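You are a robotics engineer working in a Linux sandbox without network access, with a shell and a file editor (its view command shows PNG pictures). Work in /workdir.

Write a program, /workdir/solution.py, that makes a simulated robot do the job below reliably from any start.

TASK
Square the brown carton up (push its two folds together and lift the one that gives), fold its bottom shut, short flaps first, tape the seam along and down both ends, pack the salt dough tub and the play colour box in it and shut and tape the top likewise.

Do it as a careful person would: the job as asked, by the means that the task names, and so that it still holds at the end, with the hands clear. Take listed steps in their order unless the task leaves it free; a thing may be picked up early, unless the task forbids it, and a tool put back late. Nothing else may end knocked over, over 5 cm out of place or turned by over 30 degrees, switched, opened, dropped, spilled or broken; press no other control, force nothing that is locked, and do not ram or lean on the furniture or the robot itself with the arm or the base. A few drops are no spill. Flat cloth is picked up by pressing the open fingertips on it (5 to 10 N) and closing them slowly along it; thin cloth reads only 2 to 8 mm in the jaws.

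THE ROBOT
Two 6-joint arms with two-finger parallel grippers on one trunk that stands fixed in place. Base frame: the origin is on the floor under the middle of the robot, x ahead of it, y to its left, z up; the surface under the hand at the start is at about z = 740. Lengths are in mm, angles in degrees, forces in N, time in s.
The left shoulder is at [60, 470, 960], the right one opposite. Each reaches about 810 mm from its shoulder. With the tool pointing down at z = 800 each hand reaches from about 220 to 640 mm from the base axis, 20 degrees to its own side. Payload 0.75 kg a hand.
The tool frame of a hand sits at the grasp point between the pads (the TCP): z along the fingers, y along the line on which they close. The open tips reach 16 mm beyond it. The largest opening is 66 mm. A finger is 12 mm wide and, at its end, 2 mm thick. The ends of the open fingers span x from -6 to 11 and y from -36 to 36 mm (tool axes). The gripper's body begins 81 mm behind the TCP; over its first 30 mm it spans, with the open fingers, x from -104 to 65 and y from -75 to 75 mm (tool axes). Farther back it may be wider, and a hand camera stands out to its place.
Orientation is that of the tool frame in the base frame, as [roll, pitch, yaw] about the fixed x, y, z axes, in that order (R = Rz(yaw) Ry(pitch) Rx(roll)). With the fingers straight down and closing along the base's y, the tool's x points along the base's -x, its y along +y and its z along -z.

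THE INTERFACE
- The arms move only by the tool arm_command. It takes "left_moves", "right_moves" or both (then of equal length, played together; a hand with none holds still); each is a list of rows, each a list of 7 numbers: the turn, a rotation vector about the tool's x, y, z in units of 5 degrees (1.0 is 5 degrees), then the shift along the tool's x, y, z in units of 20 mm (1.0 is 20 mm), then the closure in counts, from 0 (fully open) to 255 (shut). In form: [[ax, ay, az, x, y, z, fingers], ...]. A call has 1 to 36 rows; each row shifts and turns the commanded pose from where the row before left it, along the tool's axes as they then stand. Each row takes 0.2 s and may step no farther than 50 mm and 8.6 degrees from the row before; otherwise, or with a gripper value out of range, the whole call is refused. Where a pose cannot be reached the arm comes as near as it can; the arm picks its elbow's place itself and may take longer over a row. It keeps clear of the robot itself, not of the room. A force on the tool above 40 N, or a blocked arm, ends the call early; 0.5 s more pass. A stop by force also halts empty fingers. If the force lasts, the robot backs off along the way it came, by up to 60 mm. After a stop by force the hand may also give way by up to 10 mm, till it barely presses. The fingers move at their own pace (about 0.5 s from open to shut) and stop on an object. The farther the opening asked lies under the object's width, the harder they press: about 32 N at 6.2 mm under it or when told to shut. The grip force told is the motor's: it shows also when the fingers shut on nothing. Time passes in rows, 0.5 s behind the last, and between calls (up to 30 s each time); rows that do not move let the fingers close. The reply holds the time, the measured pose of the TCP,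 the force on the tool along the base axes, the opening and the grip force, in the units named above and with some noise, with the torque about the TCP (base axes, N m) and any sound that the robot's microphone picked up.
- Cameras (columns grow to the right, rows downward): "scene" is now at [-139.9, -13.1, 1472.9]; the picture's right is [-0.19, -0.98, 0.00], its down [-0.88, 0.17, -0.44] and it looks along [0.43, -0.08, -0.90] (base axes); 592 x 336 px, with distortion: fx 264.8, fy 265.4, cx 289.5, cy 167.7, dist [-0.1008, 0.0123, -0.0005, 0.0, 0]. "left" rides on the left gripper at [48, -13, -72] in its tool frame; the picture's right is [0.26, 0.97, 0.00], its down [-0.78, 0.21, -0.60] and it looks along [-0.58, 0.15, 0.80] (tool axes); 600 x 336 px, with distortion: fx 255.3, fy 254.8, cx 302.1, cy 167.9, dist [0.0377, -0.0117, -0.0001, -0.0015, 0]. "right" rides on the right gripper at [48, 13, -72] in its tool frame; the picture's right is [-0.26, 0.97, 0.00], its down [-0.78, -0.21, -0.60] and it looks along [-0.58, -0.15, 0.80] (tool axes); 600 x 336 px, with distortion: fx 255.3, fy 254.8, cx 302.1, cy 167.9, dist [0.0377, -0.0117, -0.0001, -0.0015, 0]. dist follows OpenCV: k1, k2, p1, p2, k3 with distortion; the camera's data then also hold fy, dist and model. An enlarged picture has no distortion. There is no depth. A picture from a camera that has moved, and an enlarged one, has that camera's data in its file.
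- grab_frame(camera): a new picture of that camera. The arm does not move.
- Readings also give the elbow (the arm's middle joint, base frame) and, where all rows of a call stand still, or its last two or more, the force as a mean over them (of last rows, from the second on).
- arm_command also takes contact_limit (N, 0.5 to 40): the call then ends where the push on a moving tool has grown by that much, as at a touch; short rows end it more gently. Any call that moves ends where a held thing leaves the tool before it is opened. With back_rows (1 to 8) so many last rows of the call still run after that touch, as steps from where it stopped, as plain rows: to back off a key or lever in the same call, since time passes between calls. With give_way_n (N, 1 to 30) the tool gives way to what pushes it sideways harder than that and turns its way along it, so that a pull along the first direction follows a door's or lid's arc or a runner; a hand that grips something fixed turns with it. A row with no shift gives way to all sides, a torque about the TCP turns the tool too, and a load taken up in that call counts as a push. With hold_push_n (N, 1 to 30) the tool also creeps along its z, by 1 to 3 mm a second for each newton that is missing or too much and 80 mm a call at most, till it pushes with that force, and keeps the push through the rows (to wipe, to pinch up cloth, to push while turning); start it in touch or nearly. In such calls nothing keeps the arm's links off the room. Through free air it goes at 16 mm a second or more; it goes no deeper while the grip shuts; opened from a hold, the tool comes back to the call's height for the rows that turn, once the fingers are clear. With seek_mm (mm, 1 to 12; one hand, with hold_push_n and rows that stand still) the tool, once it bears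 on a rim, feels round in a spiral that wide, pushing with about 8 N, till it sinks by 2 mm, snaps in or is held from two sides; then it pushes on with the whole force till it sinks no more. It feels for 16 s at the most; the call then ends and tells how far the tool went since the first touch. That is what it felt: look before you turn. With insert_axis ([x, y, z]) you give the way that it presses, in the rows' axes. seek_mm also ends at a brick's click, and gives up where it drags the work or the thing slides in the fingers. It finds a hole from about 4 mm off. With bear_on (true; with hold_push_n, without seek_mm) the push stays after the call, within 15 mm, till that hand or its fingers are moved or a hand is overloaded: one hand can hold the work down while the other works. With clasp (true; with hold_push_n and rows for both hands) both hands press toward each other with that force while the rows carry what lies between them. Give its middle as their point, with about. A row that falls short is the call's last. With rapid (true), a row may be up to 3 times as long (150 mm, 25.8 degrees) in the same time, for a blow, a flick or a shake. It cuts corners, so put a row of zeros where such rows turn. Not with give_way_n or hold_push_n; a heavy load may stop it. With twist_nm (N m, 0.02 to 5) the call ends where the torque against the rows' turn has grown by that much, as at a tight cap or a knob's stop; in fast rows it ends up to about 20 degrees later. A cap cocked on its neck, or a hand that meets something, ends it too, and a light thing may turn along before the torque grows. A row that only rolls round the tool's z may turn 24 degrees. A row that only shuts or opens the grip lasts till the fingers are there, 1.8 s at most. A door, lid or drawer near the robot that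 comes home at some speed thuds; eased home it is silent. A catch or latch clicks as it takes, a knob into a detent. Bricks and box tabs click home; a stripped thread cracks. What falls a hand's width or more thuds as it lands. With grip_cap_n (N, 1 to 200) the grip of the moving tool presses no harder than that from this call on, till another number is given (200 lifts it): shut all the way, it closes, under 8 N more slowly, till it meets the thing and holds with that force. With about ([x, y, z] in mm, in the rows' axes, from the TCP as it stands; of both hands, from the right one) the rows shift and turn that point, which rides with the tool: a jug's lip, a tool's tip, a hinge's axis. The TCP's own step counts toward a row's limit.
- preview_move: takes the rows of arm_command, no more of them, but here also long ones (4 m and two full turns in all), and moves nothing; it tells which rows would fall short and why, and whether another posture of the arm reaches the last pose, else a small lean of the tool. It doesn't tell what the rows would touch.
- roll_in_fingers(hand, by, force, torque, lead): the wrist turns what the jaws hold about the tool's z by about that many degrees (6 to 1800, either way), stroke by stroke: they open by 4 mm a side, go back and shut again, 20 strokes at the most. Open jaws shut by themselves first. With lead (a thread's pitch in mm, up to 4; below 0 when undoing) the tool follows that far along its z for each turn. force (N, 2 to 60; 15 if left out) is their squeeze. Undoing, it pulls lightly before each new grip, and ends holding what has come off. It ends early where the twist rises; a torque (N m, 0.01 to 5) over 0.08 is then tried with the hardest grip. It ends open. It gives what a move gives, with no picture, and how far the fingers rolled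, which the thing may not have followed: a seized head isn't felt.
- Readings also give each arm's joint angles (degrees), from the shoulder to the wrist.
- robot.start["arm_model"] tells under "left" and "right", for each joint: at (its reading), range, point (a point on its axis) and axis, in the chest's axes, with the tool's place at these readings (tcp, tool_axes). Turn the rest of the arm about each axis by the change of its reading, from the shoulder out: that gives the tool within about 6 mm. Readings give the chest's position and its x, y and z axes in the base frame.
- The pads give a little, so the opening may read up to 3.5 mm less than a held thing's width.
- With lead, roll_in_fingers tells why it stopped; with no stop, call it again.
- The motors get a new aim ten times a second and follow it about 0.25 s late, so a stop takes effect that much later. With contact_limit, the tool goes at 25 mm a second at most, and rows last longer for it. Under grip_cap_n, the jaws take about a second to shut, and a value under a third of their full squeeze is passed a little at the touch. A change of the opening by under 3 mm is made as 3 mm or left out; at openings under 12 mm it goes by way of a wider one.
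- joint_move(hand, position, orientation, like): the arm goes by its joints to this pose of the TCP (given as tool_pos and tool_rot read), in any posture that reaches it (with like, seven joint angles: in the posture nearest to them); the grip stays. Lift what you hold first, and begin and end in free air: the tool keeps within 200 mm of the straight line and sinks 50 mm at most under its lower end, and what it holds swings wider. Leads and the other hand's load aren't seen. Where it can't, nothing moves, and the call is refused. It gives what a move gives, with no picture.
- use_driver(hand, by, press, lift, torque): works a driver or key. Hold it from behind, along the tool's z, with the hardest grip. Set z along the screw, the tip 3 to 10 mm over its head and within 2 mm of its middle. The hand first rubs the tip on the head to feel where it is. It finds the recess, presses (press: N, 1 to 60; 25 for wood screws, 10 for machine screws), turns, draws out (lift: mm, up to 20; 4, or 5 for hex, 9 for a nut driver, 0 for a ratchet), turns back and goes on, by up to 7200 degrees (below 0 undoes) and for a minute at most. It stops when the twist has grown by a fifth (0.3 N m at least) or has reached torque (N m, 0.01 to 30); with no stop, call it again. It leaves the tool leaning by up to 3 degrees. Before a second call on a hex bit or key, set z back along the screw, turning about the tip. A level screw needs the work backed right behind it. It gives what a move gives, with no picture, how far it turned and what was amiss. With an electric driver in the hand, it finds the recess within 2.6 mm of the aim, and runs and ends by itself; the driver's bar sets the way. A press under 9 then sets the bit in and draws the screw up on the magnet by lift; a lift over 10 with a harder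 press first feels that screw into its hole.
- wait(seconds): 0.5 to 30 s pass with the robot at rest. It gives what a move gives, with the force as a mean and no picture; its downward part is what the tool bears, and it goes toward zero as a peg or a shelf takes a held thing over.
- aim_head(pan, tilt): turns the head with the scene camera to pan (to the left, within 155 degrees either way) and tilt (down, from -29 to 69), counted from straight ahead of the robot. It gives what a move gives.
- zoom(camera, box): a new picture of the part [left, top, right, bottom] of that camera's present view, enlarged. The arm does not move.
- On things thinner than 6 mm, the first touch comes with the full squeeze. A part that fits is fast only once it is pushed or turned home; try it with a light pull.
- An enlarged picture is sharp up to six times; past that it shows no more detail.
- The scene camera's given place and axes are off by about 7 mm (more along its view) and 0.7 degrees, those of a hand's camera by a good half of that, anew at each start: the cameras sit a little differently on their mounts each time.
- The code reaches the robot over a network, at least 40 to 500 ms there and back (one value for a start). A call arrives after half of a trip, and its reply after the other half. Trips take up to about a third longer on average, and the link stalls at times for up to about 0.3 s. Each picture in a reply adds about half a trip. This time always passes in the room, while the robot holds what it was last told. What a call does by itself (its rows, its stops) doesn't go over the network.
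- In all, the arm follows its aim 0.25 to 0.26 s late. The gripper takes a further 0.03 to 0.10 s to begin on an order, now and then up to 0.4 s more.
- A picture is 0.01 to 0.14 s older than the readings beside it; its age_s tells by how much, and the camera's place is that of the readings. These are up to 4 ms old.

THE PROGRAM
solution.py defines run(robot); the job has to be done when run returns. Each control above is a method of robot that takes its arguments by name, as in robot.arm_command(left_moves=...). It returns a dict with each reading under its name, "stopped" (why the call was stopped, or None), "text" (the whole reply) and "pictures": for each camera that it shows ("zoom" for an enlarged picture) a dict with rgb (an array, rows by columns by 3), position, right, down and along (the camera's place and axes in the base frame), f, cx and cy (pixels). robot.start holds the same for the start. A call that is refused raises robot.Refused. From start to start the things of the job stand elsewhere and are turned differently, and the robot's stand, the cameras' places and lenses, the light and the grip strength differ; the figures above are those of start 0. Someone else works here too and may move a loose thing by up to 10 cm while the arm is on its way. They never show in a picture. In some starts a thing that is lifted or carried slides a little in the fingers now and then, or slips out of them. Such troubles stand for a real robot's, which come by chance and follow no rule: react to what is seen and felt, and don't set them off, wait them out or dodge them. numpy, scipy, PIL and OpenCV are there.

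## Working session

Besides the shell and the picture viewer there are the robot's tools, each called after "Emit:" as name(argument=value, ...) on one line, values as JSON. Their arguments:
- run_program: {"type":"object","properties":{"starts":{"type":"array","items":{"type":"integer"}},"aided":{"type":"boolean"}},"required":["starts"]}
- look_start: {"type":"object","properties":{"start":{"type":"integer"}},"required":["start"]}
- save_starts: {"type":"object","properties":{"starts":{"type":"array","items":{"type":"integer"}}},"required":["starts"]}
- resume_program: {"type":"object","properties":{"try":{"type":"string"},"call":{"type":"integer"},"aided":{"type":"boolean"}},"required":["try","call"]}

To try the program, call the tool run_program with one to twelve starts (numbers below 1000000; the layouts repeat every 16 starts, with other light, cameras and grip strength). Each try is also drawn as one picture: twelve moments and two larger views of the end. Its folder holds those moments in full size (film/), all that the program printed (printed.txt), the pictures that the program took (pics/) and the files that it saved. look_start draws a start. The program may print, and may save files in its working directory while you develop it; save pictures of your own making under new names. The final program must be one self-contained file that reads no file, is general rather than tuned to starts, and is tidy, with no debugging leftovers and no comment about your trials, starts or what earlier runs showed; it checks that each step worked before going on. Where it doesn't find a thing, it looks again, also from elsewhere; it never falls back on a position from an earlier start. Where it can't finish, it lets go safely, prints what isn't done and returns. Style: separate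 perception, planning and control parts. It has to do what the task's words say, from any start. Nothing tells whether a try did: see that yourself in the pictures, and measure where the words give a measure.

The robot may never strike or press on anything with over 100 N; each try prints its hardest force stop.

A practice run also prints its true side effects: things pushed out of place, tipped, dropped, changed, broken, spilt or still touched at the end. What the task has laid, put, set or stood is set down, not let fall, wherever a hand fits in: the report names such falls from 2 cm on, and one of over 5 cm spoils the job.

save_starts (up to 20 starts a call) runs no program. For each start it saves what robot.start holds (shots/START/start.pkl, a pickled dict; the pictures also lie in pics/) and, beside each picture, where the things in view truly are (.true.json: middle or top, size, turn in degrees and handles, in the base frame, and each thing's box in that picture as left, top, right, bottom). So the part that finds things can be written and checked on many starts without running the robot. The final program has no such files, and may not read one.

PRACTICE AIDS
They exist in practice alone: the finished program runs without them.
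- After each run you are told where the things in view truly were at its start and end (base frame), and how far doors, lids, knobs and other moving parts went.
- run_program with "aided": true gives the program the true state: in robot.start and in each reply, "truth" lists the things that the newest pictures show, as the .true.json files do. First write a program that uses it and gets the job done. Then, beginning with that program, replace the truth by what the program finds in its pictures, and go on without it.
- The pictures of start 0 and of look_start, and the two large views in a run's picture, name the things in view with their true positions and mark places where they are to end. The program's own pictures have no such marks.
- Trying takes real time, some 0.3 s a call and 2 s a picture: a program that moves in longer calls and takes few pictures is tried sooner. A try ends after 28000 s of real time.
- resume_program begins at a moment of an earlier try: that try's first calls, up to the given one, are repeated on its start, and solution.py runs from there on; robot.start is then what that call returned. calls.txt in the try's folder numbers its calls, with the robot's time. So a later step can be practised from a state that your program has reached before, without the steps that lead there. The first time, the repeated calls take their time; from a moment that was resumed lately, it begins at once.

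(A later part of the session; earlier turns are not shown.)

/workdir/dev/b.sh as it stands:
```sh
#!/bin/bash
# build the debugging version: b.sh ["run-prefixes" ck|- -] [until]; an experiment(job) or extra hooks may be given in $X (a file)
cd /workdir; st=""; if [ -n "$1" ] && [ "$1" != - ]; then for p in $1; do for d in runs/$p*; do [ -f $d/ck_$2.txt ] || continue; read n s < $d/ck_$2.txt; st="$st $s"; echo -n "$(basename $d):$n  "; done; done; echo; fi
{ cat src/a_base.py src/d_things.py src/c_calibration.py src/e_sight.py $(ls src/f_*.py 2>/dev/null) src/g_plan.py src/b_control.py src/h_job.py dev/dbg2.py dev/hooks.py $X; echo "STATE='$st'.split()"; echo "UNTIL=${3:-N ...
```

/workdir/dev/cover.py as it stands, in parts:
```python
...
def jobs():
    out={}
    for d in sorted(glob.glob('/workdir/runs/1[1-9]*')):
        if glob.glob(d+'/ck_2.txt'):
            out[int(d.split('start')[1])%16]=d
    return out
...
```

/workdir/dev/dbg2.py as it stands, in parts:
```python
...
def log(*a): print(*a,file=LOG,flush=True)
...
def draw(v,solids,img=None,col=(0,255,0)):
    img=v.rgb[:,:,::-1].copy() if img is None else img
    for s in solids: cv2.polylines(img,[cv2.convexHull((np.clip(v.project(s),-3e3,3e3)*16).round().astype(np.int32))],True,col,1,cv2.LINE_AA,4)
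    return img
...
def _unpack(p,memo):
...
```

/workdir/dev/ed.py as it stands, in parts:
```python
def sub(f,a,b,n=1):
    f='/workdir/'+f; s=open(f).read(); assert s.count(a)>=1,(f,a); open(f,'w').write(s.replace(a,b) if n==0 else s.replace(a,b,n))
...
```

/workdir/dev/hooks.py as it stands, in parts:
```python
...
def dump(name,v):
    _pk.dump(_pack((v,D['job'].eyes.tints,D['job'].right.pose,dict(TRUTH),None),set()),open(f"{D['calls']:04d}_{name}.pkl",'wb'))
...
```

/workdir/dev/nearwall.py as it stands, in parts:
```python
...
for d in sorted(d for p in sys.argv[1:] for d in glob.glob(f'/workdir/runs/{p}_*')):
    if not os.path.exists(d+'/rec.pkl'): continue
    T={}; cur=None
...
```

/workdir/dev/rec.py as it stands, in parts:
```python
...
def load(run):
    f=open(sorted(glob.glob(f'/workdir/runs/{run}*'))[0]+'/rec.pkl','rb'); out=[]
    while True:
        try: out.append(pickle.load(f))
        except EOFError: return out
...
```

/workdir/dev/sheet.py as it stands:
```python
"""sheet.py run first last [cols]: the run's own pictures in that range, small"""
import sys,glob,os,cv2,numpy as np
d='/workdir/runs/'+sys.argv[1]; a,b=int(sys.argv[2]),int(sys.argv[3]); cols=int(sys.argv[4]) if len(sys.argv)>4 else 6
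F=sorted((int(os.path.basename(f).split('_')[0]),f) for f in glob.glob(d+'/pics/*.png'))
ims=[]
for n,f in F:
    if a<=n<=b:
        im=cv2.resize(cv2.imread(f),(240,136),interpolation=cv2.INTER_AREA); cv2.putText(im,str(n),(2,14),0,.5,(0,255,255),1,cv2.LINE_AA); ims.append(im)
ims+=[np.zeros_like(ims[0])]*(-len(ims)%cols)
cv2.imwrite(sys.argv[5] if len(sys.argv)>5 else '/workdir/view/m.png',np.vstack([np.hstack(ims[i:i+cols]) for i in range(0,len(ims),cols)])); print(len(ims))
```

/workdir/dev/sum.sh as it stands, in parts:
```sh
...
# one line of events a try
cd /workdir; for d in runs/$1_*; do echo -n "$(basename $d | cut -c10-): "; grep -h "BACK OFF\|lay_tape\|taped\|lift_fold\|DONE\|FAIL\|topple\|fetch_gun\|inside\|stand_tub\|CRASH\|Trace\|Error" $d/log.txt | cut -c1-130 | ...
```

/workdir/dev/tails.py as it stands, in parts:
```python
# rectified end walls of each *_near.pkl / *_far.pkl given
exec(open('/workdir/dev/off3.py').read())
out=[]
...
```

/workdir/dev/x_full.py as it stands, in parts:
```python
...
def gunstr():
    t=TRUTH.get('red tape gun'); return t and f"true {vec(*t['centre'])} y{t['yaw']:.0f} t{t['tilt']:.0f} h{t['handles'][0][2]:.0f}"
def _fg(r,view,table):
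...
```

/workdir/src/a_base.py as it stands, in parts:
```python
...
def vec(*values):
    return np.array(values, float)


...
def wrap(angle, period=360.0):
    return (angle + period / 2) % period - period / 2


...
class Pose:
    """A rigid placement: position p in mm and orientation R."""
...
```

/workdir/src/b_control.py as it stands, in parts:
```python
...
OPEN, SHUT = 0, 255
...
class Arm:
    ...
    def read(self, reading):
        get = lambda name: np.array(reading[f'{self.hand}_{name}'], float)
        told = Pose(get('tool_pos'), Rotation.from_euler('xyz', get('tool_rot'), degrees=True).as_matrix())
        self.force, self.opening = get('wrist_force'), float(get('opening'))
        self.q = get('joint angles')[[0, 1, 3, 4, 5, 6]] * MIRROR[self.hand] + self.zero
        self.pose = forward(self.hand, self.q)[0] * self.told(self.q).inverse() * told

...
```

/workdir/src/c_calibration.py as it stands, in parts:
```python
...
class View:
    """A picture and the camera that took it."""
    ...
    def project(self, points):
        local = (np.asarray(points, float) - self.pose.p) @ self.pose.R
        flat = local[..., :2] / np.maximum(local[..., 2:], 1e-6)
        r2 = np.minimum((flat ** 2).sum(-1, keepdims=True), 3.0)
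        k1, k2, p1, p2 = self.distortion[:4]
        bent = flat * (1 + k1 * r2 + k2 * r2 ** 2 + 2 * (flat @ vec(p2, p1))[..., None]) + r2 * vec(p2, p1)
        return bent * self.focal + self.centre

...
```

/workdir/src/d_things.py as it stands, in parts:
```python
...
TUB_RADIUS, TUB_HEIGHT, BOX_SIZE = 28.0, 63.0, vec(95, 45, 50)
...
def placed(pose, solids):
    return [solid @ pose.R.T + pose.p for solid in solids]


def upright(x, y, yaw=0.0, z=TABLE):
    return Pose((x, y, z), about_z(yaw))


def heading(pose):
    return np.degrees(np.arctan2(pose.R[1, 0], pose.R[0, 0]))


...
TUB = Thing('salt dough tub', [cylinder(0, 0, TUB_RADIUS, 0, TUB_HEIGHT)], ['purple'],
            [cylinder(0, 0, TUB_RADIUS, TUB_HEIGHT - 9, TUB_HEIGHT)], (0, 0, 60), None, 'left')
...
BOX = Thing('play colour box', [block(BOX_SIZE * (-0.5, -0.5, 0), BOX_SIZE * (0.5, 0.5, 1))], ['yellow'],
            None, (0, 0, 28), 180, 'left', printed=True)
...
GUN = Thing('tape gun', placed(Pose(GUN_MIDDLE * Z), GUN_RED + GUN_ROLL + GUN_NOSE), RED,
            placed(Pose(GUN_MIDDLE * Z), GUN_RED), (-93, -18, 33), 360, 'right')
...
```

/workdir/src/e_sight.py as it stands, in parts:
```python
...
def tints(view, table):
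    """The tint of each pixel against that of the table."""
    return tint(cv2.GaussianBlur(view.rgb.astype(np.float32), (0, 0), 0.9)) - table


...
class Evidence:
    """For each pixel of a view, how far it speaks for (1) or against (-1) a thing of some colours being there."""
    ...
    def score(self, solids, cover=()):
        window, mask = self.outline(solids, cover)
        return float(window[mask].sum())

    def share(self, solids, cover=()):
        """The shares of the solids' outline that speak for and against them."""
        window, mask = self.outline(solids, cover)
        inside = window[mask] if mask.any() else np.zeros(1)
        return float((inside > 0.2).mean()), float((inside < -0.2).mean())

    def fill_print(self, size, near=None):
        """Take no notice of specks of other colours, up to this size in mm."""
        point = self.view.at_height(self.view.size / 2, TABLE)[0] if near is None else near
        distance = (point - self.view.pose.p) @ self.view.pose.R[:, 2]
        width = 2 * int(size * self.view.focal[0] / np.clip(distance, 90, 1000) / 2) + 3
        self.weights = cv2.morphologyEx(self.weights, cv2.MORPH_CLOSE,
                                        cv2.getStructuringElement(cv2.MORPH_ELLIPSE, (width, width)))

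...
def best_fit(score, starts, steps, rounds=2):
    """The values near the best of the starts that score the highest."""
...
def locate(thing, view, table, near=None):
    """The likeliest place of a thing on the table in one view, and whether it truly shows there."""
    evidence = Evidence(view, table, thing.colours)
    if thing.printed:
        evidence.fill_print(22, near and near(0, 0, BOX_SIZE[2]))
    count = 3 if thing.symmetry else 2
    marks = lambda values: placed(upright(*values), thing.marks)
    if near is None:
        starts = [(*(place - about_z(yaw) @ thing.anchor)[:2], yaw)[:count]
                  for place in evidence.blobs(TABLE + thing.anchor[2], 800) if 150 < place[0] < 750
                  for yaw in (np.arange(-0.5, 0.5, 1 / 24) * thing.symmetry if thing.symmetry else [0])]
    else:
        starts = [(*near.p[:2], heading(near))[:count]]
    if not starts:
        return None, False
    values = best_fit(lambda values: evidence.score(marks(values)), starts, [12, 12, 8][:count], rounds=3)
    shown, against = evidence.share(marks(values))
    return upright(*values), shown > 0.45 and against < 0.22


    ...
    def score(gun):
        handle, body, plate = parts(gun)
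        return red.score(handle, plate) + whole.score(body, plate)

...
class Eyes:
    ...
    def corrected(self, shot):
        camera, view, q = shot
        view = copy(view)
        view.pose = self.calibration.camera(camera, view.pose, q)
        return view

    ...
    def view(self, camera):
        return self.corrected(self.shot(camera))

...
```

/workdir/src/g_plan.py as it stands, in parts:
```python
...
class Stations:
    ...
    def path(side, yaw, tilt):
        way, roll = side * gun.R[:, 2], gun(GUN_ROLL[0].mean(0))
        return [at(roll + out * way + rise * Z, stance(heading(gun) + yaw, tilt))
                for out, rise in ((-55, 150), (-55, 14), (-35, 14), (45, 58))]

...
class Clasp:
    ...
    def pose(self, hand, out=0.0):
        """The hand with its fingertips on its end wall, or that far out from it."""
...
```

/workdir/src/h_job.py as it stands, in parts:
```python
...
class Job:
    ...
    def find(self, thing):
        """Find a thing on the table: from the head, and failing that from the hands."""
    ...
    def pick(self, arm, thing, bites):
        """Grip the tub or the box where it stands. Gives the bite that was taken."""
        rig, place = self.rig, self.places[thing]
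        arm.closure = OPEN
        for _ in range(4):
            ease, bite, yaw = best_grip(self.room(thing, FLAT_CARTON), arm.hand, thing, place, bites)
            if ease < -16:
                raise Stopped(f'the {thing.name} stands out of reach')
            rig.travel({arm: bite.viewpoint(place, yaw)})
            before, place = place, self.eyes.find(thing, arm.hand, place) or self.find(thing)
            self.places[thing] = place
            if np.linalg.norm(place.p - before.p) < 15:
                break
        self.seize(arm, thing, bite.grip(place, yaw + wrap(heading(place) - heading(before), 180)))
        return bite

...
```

View /workdir/view/a.png

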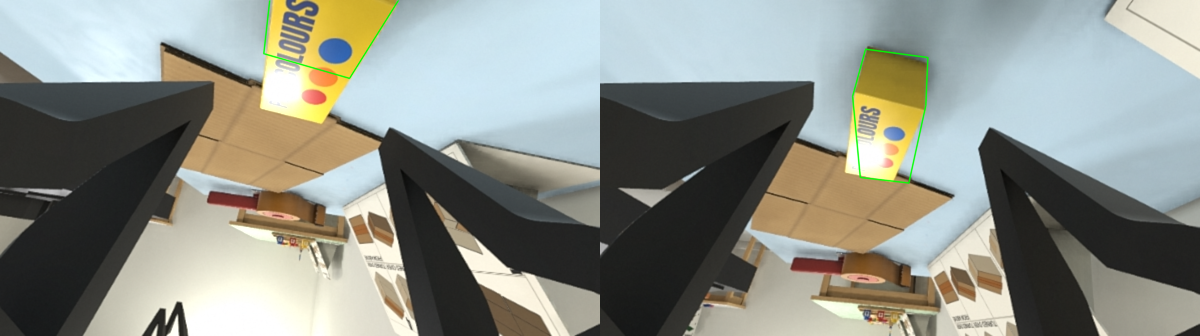

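```bash
cd /workdir && head -30 dev/off3.py; sed -n 60,110p runs/170_start1021/calls.txt | tr '\n' ';'; ls runs/170_start1021/pics | grep -v json | tail -22 | tr '\n' ' '; ls -d runs/1[4-6]* | wc -l; df -h . | tail -1
```

```text
import sys,glob,pickle
exec(open('/workdir/dev/offline.py').read().split('def load')[0]) if False else None
src=''.join(open('/workdir/src/'+f).read() for f in ('a_base.py','d_things.py','c_calibration.py','e_sight.py','g_plan.py','b_control.py','h_job.py'))
exec(src)
d=open('/workdir/dev/dbg2.py').read(); exec(d[d.index('def _unpack'):d.index('def checkpoint')]); exec(d[d.index('def draw'):d.index('def keep')])
np.set_printoptions(precision=2,suppress=True,linewidth=200)
def loadp(f): return _unpack(pickle.load(open(f,'rb')),{})
60 85.9 s zoom;61 89.7 s arm_command;62 90.0 s grab_frame;63 91.8 s arm_command;64 94.5 s arm_command;65 95.6 s arm_command;66 96.6 s arm_command;67 97.7 s arm_command;68 99.4 s arm_command;69 100.7 s arm_command;70 104.2 s arm_command;71 105.2 s arm_command;72 107.1 s arm_command;73 108.4 s arm_command;74 110.2 s arm_command;75 113.7 s arm_command;76 114.8 s joint_move;77 115.1 s zoom;78 115.7 s zoom;79 116.2 s zoom;80 121.3 s arm_command;81 121.7 s grab_frame;82 123.6 s arm_command;83 123.9 s grab_frame;84 124.5 s zoom;85 126.4 s arm_command;86 126.7 s grab_frame;87 128.8 s arm_command;88 129.1 s grab_frame;89 129.7 s zoom;90 132.0 s arm_command;91 133.1 s arm_command;92 134.2 s arm_command;93 135.2 s arm_command;94 138.2 s arm_command;95 139.3 s arm_command;96 140.3 s arm_command;97 141.4 s arm_command;98 143.1 s arm_command;99 144.6 s arm_command;100 148.1 s arm_command;101 149.1 s arm_command;102 151.2 s arm_command;103 152.4 s arm_command;104 154.5 s arm_command;105 157.4 s arm_command;106 158.5 s joint_move;107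 158.8 s zoom;108 160.4 s wait;057_zoom.png 058_zoom.png 059_zoom.png 060_zoom.png 062_zoom.png 063_scene.png 064_zoom.png 065_zoom.png 066_zoom.png 071_zoom.png 072_zoom.png 075_left.png 094_zoom.png 095_zoom.png 096_zoom.png 099_left.png 101_left.png 102_zoom.png 104_left.png 107_left.png 108_zoom.png 129_zoom.png 145
/dev/vda        252G   17G   65G  21% /
```

```bash
cd /workdir && cat > dev/t_glare.py <<'E'
exec(open('/workdir/dev/off3.py').read())
import json,os,re,base64,zlib
def records(d):
    f=open(d+'/rec.pkl','rb')
    while True:
        try: yield pickle.load(f)
        except EOFError: return
def cases():
    for d in sorted(glob.glob('/workdir/runs/1[3-7]*')):
        if not os.path.exists(d+'/ck_1.txt') or not os.path.exists(d+'/ck_2.txt'): continue
        try: job=_unpack(pickle.loads(zlib.decompress(base64.b64decode(open(d+'/ck_2.txt').read().split()[1])))[0],{})
        except Exception as e: print(d,repr(e)); continue
        P=sorted((int(os.path.basename(f).split('_')[0]),f) for f in glob.glob(d+'/pics/*.png')); P=[f for n,f in P if n>0]
        R=[r for r in records(d) if r['name'] in('zoom','grab_frame')]
        if len(P)!=len(R): print(d,'pictures',len(P),len(R)); continue
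        seen={}
        for l in open(d+'/log.txt'):
            m=re.match(r'\s*(\d+) see (\w+) ([SH]) \[(.*?)\] *(NO)? *err *(\[.*\])?',l)
            if m: seen[int(m[1])]=(m[2],m[3],vec(*map(float,m[4].split())),not m[5])
        last={}
        for r,f in zip(R,P):
            if r['n'] not in seen: continue
            what,cam,est,ok=seen[r['n']]; thing={'box':BOX,'tub':TUB,'gun':GUN}.get(what)
            if thing is None: continue
            name='red tape gun' if thing is GUN else thing.name; t=r['truth'].get(name)
            pic=json.load(open(f[:-3]+'json')); pic['rgb']=cv2.imread(f)[:,:,::-1]
            camera='scene' if cam=='S' else os.path.basename(f)[:-4].split('_')[1]
            a=r['arms'].get(camera); view=job.eyes.corrected((camera,View(pic),a and a['qm']-a['zero']))
            near=last.get(thing) if cam=='H' else upright(*est)
            if ok and cam=='S': last[thing]=upright(*est)
            if t and near is not None and np.linalg.norm(near.p[:2]-t['centre'][:2])<25:
                yield dict(tag=f"{os.path.basename(d)}:{r['n']}",thing=what,cam=cam,pic=f,pose=(view.pose.p,view.pose.R),tint=job.eyes.tints[camera],near=(*near.p[:2],heading(near)),true=vec(*t['centre'][:2],t['yaw']),est=est,ok=ok)
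C=list(cases()); pickle.dump(C,open('/workdir/dev/find_cases.pkl','wb')); print(len(C),[(w,c,sum(x['thing']==w and x['cam']==c for x in C)) for w in('box','tub','gun') for c in 'HS'])
E
time python3 dev/t_glare.py | tail -12
```

```text
1979 [('box', 'H', 206), ('box', 'S', 442), ('tub', 'H', 194), ('tub', 'S', 435), ('gun', 'H', 208), ('gun', 'S', 494)]
real	0m27.054s
user	0m19.027s
sys	0m0.839s
```

```bash
cd /workdir && cat > dev/t_glare2.py <<'E'
exec(open('/workdir/dev/off3.py').read())
import json,os
from multiprocessing import Pool
cv2.setNumThreads(1)
C=[c for c in pickle.load(open('/workdir/dev/find_cases.pkl','rb')) if c['cam']==sys.argv[1] and c['thing'] in sys.argv[2]]
TH={'box':BOX,'tub':TUB,'gun':GUN}; _init=Evidence.__init__; LIM=[None]
def init(self,view,*a,**k):
    _init(self,view,*a,**k)
    if LIM[0]: self.weights[(np.median(view.rgb,axis=2)>LIM[0])&(self.weights<0)]=0
Evidence.__init__=init
def view_of(c):
    pic=json.load(open(c['pic'][:-3]+'json')); pic['rgb']=cv2.imread(c['pic'])[:,:,::-1]; v=View(pic); v.pose=Pose(*c['pose']); return v
def one(c):
    v,out,thing=view_of(c),[],TH[c['thing']]
    for lim in LIMS:
        LIM[0]=lim; p,ok=locate(thing,v,c['tint'],upright(*c['near']))
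        out.append((*(p.p[:2]-c['true'][:2]),wrap(heading(p)-c['true'][2],thing.symmetry or 1e-3),ok))
    return out
LIMS=[None,242,230]
if __name__=='__main__':
    with Pool(2) as p: R=np.array(p.map(one,C),float)
    np.set_printoptions(precision=1)
    for k,l in enumerate(LIMS):
        ok=R[:,k,3]>0; d=np.hypot(R[:,k,0],R[:,k,1]); print(l,len(R),'NO',(~ok).sum(),np.percentile(d[ok],[50,90,99,100]),np.percentile(abs(R[ok,k,2]),[50,90,99,100]))
    for c,r in zip(C,R):
        if abs(r[1:,:3]-r[0,:3]).max()>3 or not r[:,3].all(): print(c['tag'],c['thing'],*r,os.path.basename(c['pic']))
E
python3 -c "
import cv2
im=cv2.imread('runs/170_start1021/pics/099_left.png')[:,:,::-1]; print(im[60:120:8,268:310:8].tolist())"; time python3 dev/t_glare2.py H box
```

```text
[[[255, 254, 150], [206, 201, 161], [208, 200, 176], [174, 170, 159], [138, 142, 160], [255, 223, 111]], [[255, 255, 197], [255, 255, 227], [216, 216, 209], [219, 216, 200], [245, 238, 188], [255, 231, 124]], [[254, 254, 251], [255, 255, 255], [254, 255, 253], [255, 255, 255], [255, 255, 219], [255, 223, 138]], [[255, 254, 255], [255, 255, 255], [255, 255, 255], [253, 254, 254], [255, 255, 234], [255, 254, 145]], [[255, 255, 254], [255, 255, 255], [255, 255, 255], [255, 255, 255], [255, 255, 236], [252, 146, 136]], [[255, 255, 244], [255, 255, 255], [255, 255, 254], [255, 255, 245], [255, 255, 202], [253, 141, 131]], [[255, 255, 205], [254, 254, 213], [255, 255, 220], [255, 255, 198], [255, 255, 167], [254, 255, 129]], [[191, 157, 107], [192, 156, 108], [185, 151, 98], [234, 212, 137], [255, 255, 146], [255, 255, 119]]]
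None 206 NO 6 [ 5.3 11.4 20.  55.8] [0.8 2.2 3.5 4.2]
242 206 NO 0 [ 5.3 10.8 19.2 20. ] [0.8 2.2 3.5 4.2]
230 206 NO 0 [ 5.2 10.7 19.2 20. ] [0.8 2.2 3.5 4.4]
141_start18:478 box [-1.3  5.9  0.3  1. ] [-1.3  5.9  0.3  1. ] [4.5 0.8 0.5 1. ] 527_left.png
141_start29:79 box [0.  5.9 4.7 0. ] [-1.6  6.6  2.1  1. ] [-2.3  4.7  1.2  1. ] 096_left.png
149_start237:77 box [-0.6 11.7  3.   0. ] [-1.7 12.7  0.7  1. ] [-1.8 12.   0.7  1. ] 091_left.png
150_start253:76 box [ 0.5 24.4 -0.1  1. ] [-2.9  3.7  0.7  1. ] [-3.4  3.  -0.1  1. ] 094_left.png
150_start253:78 box [-2.8 -5.6  0.2  0. ] [-3.6 -5.1 -0.9  1. ] [-3.5 -4.1 -1.2  1. ] 096_left.png
150_start253:81 box [-1.2 11.2  1.   1. ] [-1.9  8.6  0.4  1. ] [-3.1  3.5  0.1  1. ] 099_left.png
170_start1021:81 box [-0.5  9.5  1.8  0. ] [-3.   1.4 -0.2  1. ] [-1.3  1.4  2.2  1. ] 099_left.png
170_start1021:83 box [ 1.5 -1.8  4.6  0. ] [-3.4 -1.9 -2.4  1. ] [-2.9 -2.  -2.1  1. ] 101_left.png
170_start1021:86 box [ 6.7 55.4  0.5  1. ] [-2.4  1.7  0.4  1. ] [-2.7  0.8  0.1  1. ] 104_left.png
170_start1021:88 box [ 0.5 -1.4  3.2  0. ] [-2.8 -1.5 -1.4  1. ] [-2.8 -1.5 -1.4  1. ] 107_left.png
real	0m20.283s
user	0m39.132s
sys	0m0.155s
```

```bash
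cd /workdir && sed -i 's/LIMS=\[None,242,230\]/LIMS=[None,235]/' dev/t_glare2.py; for a in "H tub" "H gun" "S box" "S tub" "S gun"; do echo "== $a"; python3 dev/t_glare2.py $a | head -14; done
```

```text
== H tub
None 194 NO 0 [ 3.9  8.  15.8 17.2] [0. 0. 0. 0.]
235 194 NO 0 [ 3.9  8.  15.8 17.2] [0. 0. 0. 0.]
== H gun
None 208 NO 0 [ 4.8 11.6 13.7 14.4] [0.4 1.  1.3 1.4]
235 208 NO 0 [ 4.8 11.6 13.6 14.4] [0.4 1.  1.3 1.4]
== S box
None 442 NO 31 [ 5.7 10.4 15.5 16.3] [0.8 2.9 4.6 9.2]
235 442 NO 31 [ 5.7 10.4 15.5 16.3] [0.8 2.9 4.5 9.4]
142_start103:103 box [ 8.1 -6.   3.1  0. ] [ 8.1 -6.   3.1  0. ] 120_zoom.png
142_start103:105 box [ 8.3 -6.3  2.4  0. ] [ 8.3 -6.3  2.4  0. ] 122_zoom.png
142_start103:112 box [ 8.3 -6.4  2.3  0. ] [ 8.3 -6.4  2.3  0. ] 129_zoom.png
144_start111:94 box [-6.3  2.5  4.7  0. ] [-6.3  2.5  4.7  0. ] 110_zoom.png
148_start211:93 box [-3.9 -2.7  3.9  0. ] [-3.9 -2.7  3.9  0. ] 110_zoom.png
148_start211:95 box [-4.  -3.   3.8  0. ] [-4.  -3.   3.8  0. ] 112_zoom.png
148_start211:97 box [-4.1 -2.9  3.1  0. ] [-4.1 -2.9  3.1  0. ] 114_zoom.png
148_start211:103 box [-3.7 -2.7  3.9  0. ] [-3.7 -2.7  3.9  0. ] 120_zoom.png
148_start211:105 box [-3.7 -2.7  3.8  0. ] [-3.7 -2.7  3.8  0. ] 123_zoom.png
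159_start400:438 box [-2.6  9.9 31.9  0. ] [-2.6  9.9 31.9  0. ] 484_zoom.png
159_start400:440 box [-1.9 10.9 31.8  0. ] [-1.9 10.9 31.8  0. ] 486_zoom.png
159_start400:442 box [-2.6 11.2 31.8  0. ] [-2.6 11.2 31.8  0. ] 488_zoom.png
== S tub
None 435 NO 0 [ 4.4  8.6 15.1 15.9] [0. 0. 0. 0.]
235 435 NO 0 [ 4.4  8.6 15.1 15.9] [0. 0. 0. 0.]
== S gun
None 494 NO 0 [ 6.4 11.6 14.2 14.5] [0.5 1.2 1.9 2. ]
235 494 NO 0 [ 6.4 11.6 14.2 14.5] [0.5 1.2 1.9 2. ]
```

```bash
cd /workdir && cat > dev/t_glare3.py <<'E'
import sys; sys.argv=['','S','box']
exec(open('/workdir/dev/t_glare2.py').read().split("if __name__")[0])
ims=[]; last=None
for c in C:
    v=view_of(c); near=upright(*c['near'])
    if c['ok']: continue
    p,ok=locate(BOX,v,c['tint'],near)
    e=Evidence(v,c['tint'],BOX.colours); e.fill_print(22,near(0,0,50))
    print(c['tag'],ok,np.round(e.share(placed(p,BOX.marks)),2),p.p[:2]-c['true'][:2])
    if c['tag'].split(':')[0]!=last:
        last=c['tag'].split(':')[0]; im=draw(v,placed(p,BOX.marks)); w=cv2.cvtColor(((e.weights+1)*127).astype(np.uint8),cv2.COLOR_GRAY2BGR)
        cv2.putText(im,c['tag'],(5,24),0,.8,(0,0,255),2); ims.append(cv2.resize(np.hstack([im,w]),None,fx=.55,fy=.55,interpolation=cv2.INTER_AREA))
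ims+=[np.zeros_like(ims[0])]*(len(ims)%2)
cv2.imwrite('/workdir/view/a.png',np.vstack([np.hstack(ims[i:i+2]) for i in range(0,len(ims),2)]))
E
python3 dev/t_glare3.py
```

```text
142_start103:103 False [0.75 0.22] [ 8.08 -5.96]
142_start103:105 False [0.74 0.22] [ 8.25 -6.29]
142_start103:112 False [0.74 0.23] [ 8.35 -6.4 ]
144_start111:94 False [0.76 0.23] [-6.27  2.47]
148_start211:93 False [0.76 0.22] [-3.88 -2.74]
148_start211:95 False [0.76 0.22] [-4.01 -2.95]
148_start211:97 False [0.76 0.22] [-4.05 -2.87]
148_start211:103 False [0.76 0.22] [-3.67 -2.68]
148_start211:105 False [0.76 0.22] [-3.66 -2.7 ]
159_start400:438 False [0.63 0.27] [-2.55  9.85]
159_start400:440 False [0.63 0.29] [-1.93 10.91]
159_start400:442 False [0.63 0.28] [-2.63 11.24]
159_start403:98 False [0.71 0.27] [-0.12 -0.89]
159_start403:100 False [0.71 0.27] [-0.16 -1.19]
159_start403:102 False [0.71 0.27] [ 0.4  -1.13]
159_start403:108 False [0.7  0.26] [-0.36 -1.78]
159_start403:110 False [0.71 0.28] [ 0.44 -0.88]
159_start403:117 False [0.71 0.28] [ 0.21 -1.05]
159_start403:119 False [0.71 0.24] [ 0.12 -1.34]
159_start403:126 False [0.71 0.28] [-0.58 -1.4 ]
159_start403:128 False [0.71 0.28] [-0.21 -1.08]
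168_start419:95 False [0.75 0.24] [-7.42 -4.99]
168_start419:97 False [0.75 0.24] [-7.35 -4.63]
168_start419:99 False [0.75 0.24] [-7.24 -4.96]
168_start419:105 False [0.75 0.24] [-6.85 -4.77]
168_start419:107 False [0.75 0.24] [-7.31 -4.66]
168_start419:114 False [0.75 0.24] [-7.43 -4.69]
168_start419:116 False [0.75 0.24] [-7.1  -4.92]
168_start419:123 False [0.75 0.24] [-7.31 -4.61]
168_start419:125 False [0.75 0.24] [-7.12 -4.65]
168_start419:132 False [0.75 0.24] [-7.26 -4.7 ]
```

View /workdir/view/a.png

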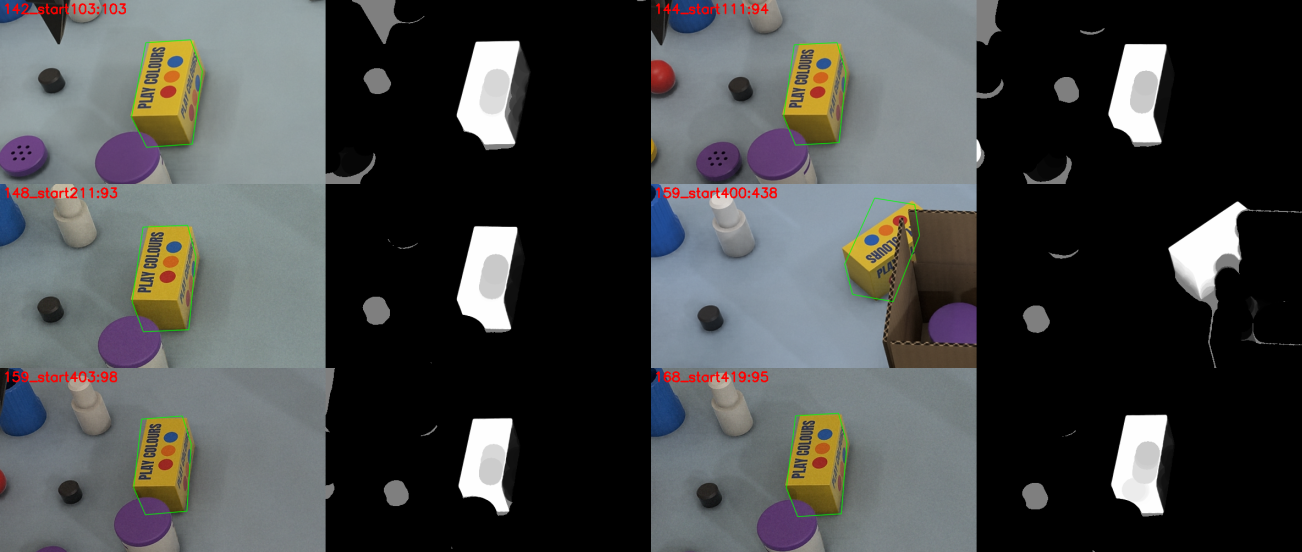

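```bash
cd /workdir && cat > dev/t_glare4.py <<'E'
exec(open('/workdir/dev/t_glare2.py').read().split("def one")[0])
def locate2(thing, view, table, near, neutral):
    evidence = Evidence(view, table, thing.colours, neutral)
    evidence.fill_print(22, near and near(0, 0, BOX_SIZE[2]))
    marks = lambda values: placed(upright(*values), thing.marks)
    values = best_fit(lambda values: evidence.score(marks(values)), [(*near.p[:2], heading(near))], [12, 12, 8], rounds=3)
    return upright(*values), evidence.share(marks(values))
V=[(),('purple',),('purple','card'),('purple','card','grey')]
def one(c):
    v,out=view_of(c),[]; LIM[0]=235
    for n in V:
        p,s=locate2(BOX,v,c['tint'],upright(*c['near']),n)
        out.append((*(p.p[:2]-c['true'][:2]),wrap(heading(p)-c['true'][2],180),*s))
    return out
if __name__=='__main__':
    with Pool(2) as p: R=np.array(p.map(one,C),float)
    np.set_printoptions(precision=2)
    for k,l in enumerate(V):
        d=np.hypot(R[:,k,0],R[:,k,1]); print(l,'d',np.percentile(d,[50,90,99,100]),'yaw',np.percentile(abs(R[:,k,2]),[50,90,99,100]),'shown',np.percentile(R[:,k,3],[0,1,10,50]),'against',np.percentile(R[:,k,4],[50,90,99,100]))
    for c,r in zip(C,R):
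        if abs(r[1:,:3]-r[0,:3]).max()>5: print(c['tag'],*r[:,:3].round())
E
python3 dev/t_glare4.py S box | head -20; python3 dev/t_glare4.py H box | head -20
```

```text
() d [ 5.69 10.41 15.51 16.26] yaw [ 0.82  3.48  8.08 31.86] shown [0.58 0.63 0.71 0.87] against [0.03 0.13 0.28 0.29]
('purple',) d [ 5.66 10.32 15.51 16.26] yaw [ 0.8   3.03  5.88 31.86] shown [0.58 0.63 0.71 0.87] against [0.03 0.12 0.19 0.29]
('purple', 'card') d [ 5.51  9.98 15.37 16.11] yaw [0.7  1.87 3.38 7.32] shown [0.58 0.6  0.72 0.87] against [0.01 0.02 0.08 0.11]
('purple', 'card', 'grey') d [ 5.04  9.58 14.82 15.01] yaw [0.44 0.99 2.4  2.53] shown [0.58 0.6  0.71 0.86] against [0. 0. 0. 0.]
142_start105:93 [-7.  4.  9.] [-9.  6.  7.] [-8.  5.  7.] [-7. -0.  1.]
142_start105:107 [-7.  4.  9.] [-9.  5.  7.] [-9.  5.  7.] [-7. -0.  1.]
149_start234:105 [ 8. -3. -7.] [ 5. -4. -2.] [ 5. -5. -3.] [ 6. -5. -0.]
159_start400:438 [-3. 10. 32.] [-3. 10. 32.] [-4. -2. -0.] [-4. -2.  0.]
159_start400:440 [-2. 11. 32.] [-2. 11. 32.] [-5. -3.  0.] [-4. -2. -0.]
159_start400:442 [-3. 11. 32.] [-3. 11. 32.] [-5. -2. -0.] [-4. -2. -1.]
() d [ 5.3  10.76 19.22 19.97] yaw [0.78 2.16 3.51 4.15] shown [0.58 0.6  0.82 0.92] against [0.03 0.07 0.1  0.21]
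('purple',) d [ 5.3  10.76 19.22 19.97] yaw [0.78 2.16 3.51 4.15] shown [0.58 0.6  0.82 0.92] against [0.03 0.07 0.1  0.21]
('purple', 'card') d [ 5.32  9.93 19.   19.42] yaw [0.62 1.93 2.92 3.51] shown [0.59 0.6  0.82 0.92] against [0.01 0.03 0.06 0.07]
('purple', 'card', 'grey') d [ 5.14  9.27 18.14 19.44] yaw [0.49 1.37 2.46 2.99] shown [0.58 0.61 0.82 0.9 ] against [0.   0.   0.02 0.02]
140_start38:393 [5. 1. 1.] [5. 1. 1.] [5. 0. 1.] [-9. -0.  0.]
140_start73:446 [-11.  -3.   0.] [-11.  -3.   0.] [-9. -3.  0.] [-0. -2. -1.]
141_start17:416 [-9. -3.  2.] [-9. -3.  2.] [-4. -3.  1.] [-8. -3.  0.]
141_start20:397 [-15.  10.   4.] [-15.  10.   4.] [-15.   9.   3.] [-14.  -9.   3.]
141_start29:79 [-2.  5.  2.] [-2.  5.  2.] [-4. -1. -0.] [-3. -1. -0.]
141_start29:451 [-4. -2.  1.] [-4. -2.  1.] [-4. -2.  1.] [ 3. -2. -1.]
142_start109:77 [-2.  3.  2.] [-2.  3.  2.] [-4. -4. -1.] [-4. -3. -1.]
143_start116:409 [-15.   9.   2.] [-15.   9.   2.] [-15.   9.   2.] [-14.  -6.   2.]
143_start118:400 [4. 2. 1.] [4. 2. 1.] [4. 2. 0.] [-11.  -1.   1.]
148_start212:397 [-14.  11.   2.] [-14.  11.   2.] [-13.   6.   4.] [-13.   9.   2.]
148_start214:506 [5. 1. 0.] [5. 1. 0.] [5. 1. 0.] [-6. -1. -1.]
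148_start217:433 [-12.  -1.   0.] [-12.  -1.   0.] [-11.  -1.   0.] [-2. -1.  0.]
149_start235:444 [-2.  3.  1.] [-2.  3.  1.] [-1.  3.  1.] [-2. -7. -1.]
149_start237:77 [-1. 16.  0.] [-1. 16.  0.] [-5. -3. -0.] [-4. -2. -0.]
149_start244:390 [-14.  -2.   2.] [-14.  -2.   2.] [-14.   9.   2.] [-13.  -4.   2.]
150_start249:442 [-11.   0.   0.] [-11.   0.   0.] [-11.   1.   1.] [-6.  1. -1.]
```

```bash
cd /workdir && cat > /tmp/e.py <<'E'
import sys; sys.path.insert(0,'/workdir/dev')
from ed import *
E
cat dev/ed.py; grep -ln "def locate" src/*; grep -ln "def fill_print" src/*; grep -ln "def pick" src/*
```

```text
def sub(f,a,b,n=1):
    f='/workdir/'+f; s=open(f).read(); assert s.count(a)>=1,(f,a); open(f,'w').write(s.replace(a,b) if n==0 else s.replace(a,b,n))
def between(f,a,b,new):
    """replace from the first a up to (not including) the next b"""
    f='/workdir/'+f; s=open(f).read(); i=s.index(a); j=len(s) if b is None else s.index(b,i+len(a)); open(f,'w').write(s[:i]+new+s[j:])
src/e_sight.py
src/e_sight.py
src/h_job.py
```

```bash
cd /workdir && cat > /tmp/e.py <<'E'
import sys; sys.path.insert(0,'/workdir/dev')
from ed import *
sub('src/e_sight.py','''    def fill_print(self''','''    def excuse_glare(self):
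        """Take no notice of overexposed pixels, which may have any colour."""
        self.weights[(np.median(self.view.rgb, axis=2) > 235) & (self.weights < 0)] = 0

    def fill_print(self''')
sub('src/e_sight.py','''    evidence = Evidence(view, table, thing.colours)
    if thing.printed:''','''    evidence = Evidence(view, table, thing.colours, neutral=('card', 'purple') if thing.printed else ())
    evidence.excuse_glare()
    if thing.printed:''')
sub('src/h_job.py','''        """Grip the tub or the box where it stands. Gives the bite that was taken."""
        rig, place = self.rig, self.places[thing]
        arm.closure = OPEN
        for _ in range(4):''','''        """Grip the tub or the box where it stands. Gives the bite that was taken.

        The hand's camera tells the exact place; where its looks keep disagreeing, the head's decides."""
        rig, place = self.rig, self.places[thing]
        arm.closure = OPEN
        for count in range(5):''')
sub('src/h_job.py','''            before, place = place, self.eyes.find(thing, arm.hand, place) or self.find(thing)
''','''            before, place = place, count < 3 and self.eyes.find(thing, arm.hand, place) or self.find(thing)
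''')
E
python3 /tmp/e.py && cat > dev/t_zone.py <<'E'
exec(open('/workdir/dev/t_glare.py').read().split('def cases')[0])
from multiprocessing import Pool
cv2.setNumThreads(1)
def one(d):
    out=[]
    if not os.path.exists(d+'/ck_1.txt') or not os.path.exists(d+'/ck_2.txt'): return out
    job=_unpack(pickle.loads(zlib.decompress(base64.b64decode(open(d+'/ck_2.txt').read().split()[1])))[0],{})
    P=sorted((int(os.path.basename(f).split('_')[0]),f) for f in glob.glob(d+'/pics/*.png')); P=[f for n,f in P if n>0]
    R=[r for r in records(d) if r['name'] in('zoom','grab_frame')]
    if len(P)!=len(R): return out
    for r,f in zip(R,P):
        if 'zoom' not in f or not r['where'] or not r['where'].startswith(('survey','find:')): continue
        pic=json.load(open(f[:-3]+'json'))
        if pic['f']>900: continue
        pic['rgb']=cv2.imread(f)[:,:,::-1]; view=job.eyes.corrected(('scene',View(pic),None))
        t=r['truth'].get(BOX.name); p,ok=locate(BOX,view,job.eyes.tints['scene'])
        inview=t is not None and ((view.project(vec(*t['centre']))>25)&(view.project(vec(*t['centre']))<view.size-25)).all()
        err=None if p is None or t is None else np.linalg.norm(p.p[:2]-t['centre'][:2])
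        out.append((os.path.basename(d),os.path.basename(f),inview,ok,err,p and p.p[:2].round()))
    return out
if __name__=='__main__':
    with Pool(2) as p: O=sum(p.map(one,sorted(glob.glob('/workdir/runs/1[4-7]*'))[-60:]),[])
    print(len(O),'in view',sum(o[2] for o in O),'good',sum(bool(o[2] and o[3] and o[4]<25) for o in O))
    for o in O:
        if (o[2] and not(o[3] and o[4]<25)) or (not o[2] and o[3] and (o[4] is None or o[4]>25)): print(o)
E
time python3 dev/t_zone.py | head -30
```

```text
316 in view 157 good 151
('159_start404', '576_zoom.png', np.True_, False, None, None)
('159_start404', '656_zoom.png', np.True_, False, None, None)
('168_start412', '545_zoom.png', np.True_, False, None, None)
('168_start412', '618_zoom.png', np.True_, False, None, None)
('168_start420', '557_zoom.png', np.True_, False, None, None)
('168_start420', '637_zoom.png', np.True_, False, None, None)
real	0m10.597s
user	0m15.730s
sys	0m1.547s
```

```bash
cd /workdir && for d in runs/169_start10*; do echo -n "$(basename $d): "; ls $d/pics/*.png | sed 's/.*\///; s/.png//' | sort -n | awk -F_ '$1>52 && $2!="zoom" && $2!="scene" {printf "%s%s ", $1, substr($2,1,1)}'; echo; done
```

```text
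169_start1012: 072l 255r 335l 336r 411l 438l 553r 629l 630r 
169_start1013: 071l 093l 279r 357r 384l 385r 458l 482l 484l 591r 664l 665r 
169_start1014: 235r 314l 315r 387l 425l 534r 612l 613r 
169_start1015: 069l 090l 274r 299r 378l 379r 481l 505l 614r 692l 693r 
169_start1016: 069l 256r 339l 340r 412l 437l 545r 620l 622r 
169_start1017: 069l 091l 270r 348l 349r 420l 446l 466l 574r 651l 652r 
169_start1018: 073l 093l 270r 348l 349r 421l 438l 460l 573r 654l 655r 
169_start1019: 069l 091r 112l 294r 372l 373r 450l 490l 600r 674l 675r 
169_start1020: 068l 239r 320l 321r 423l 449l 465l 578r 655l 656r 
169_start1021: 071l 092l 094l 097l 100l 114l 117l 120l 122l 138l 140l 143l 145l 159l 161l 165l 167l 182l 184l 187l 189l 386r 465l 466r 568l 594l 703r 783l 784r 
169_start1022: 069l 092l 299r 385l 386r 464l 501l 519l 630r 707l 708r 
169_start1023: 070l 092l 272r 349l 350r 420l 448l 559r 637l 638r 
```

```bash
cd /workdir && python3 dev/sheet.py 169_start1013 277 382 7 view/a.png; python3 dev/sheet.py 169_start1015 272 376 7 view/b.png; python3 -c "
import cv2,numpy as np
cv2.imwrite('view/a.png',np.vstack([cv2.imread('view/a.png'),cv2.imread('view/b.png')]))"
```

```text
14
21
```

View /workdir/view/a.png

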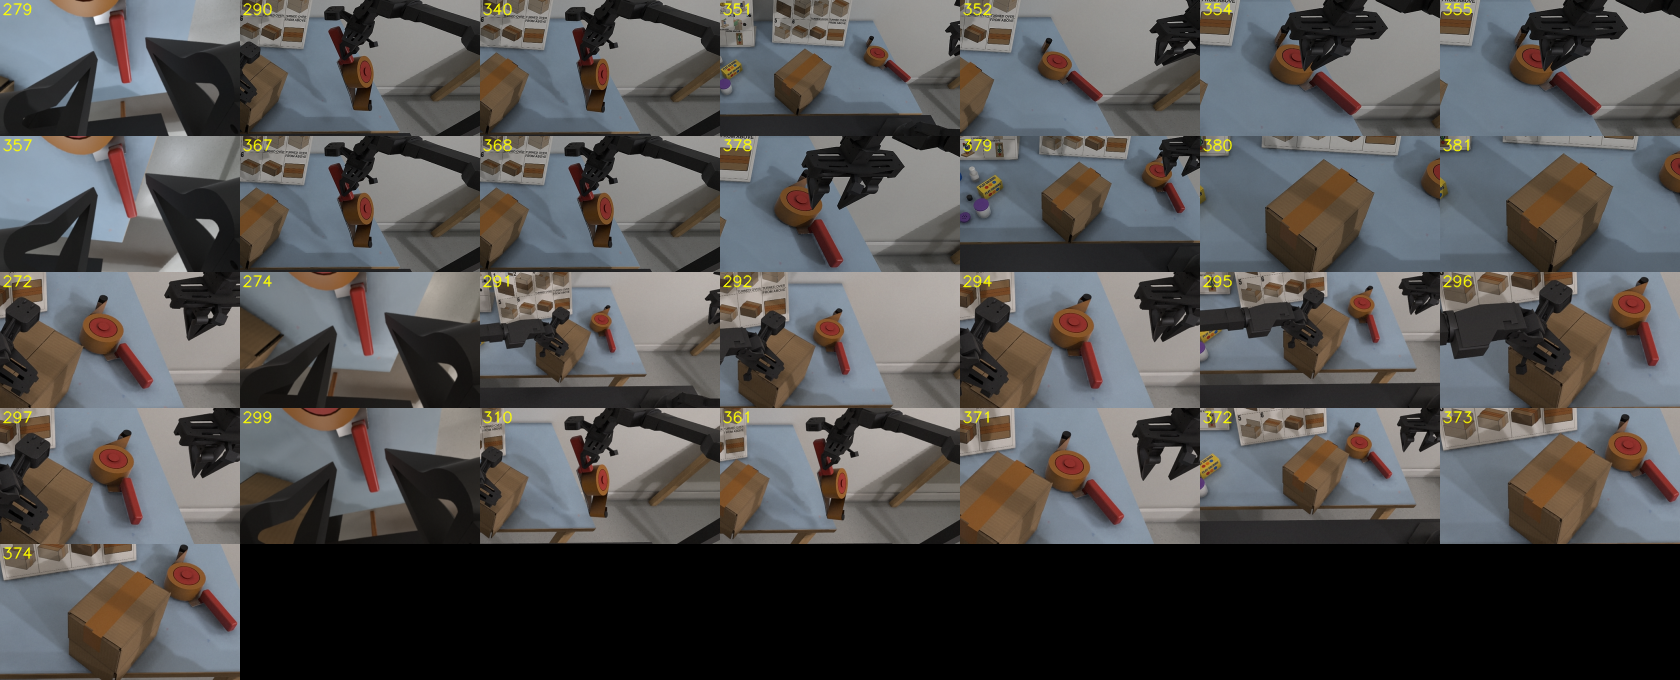

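```bash
cd /workdir && cp -r src bak/src_171
X="dev/x_full.py" dev/b.sh - -
```

```text
(no output)
```

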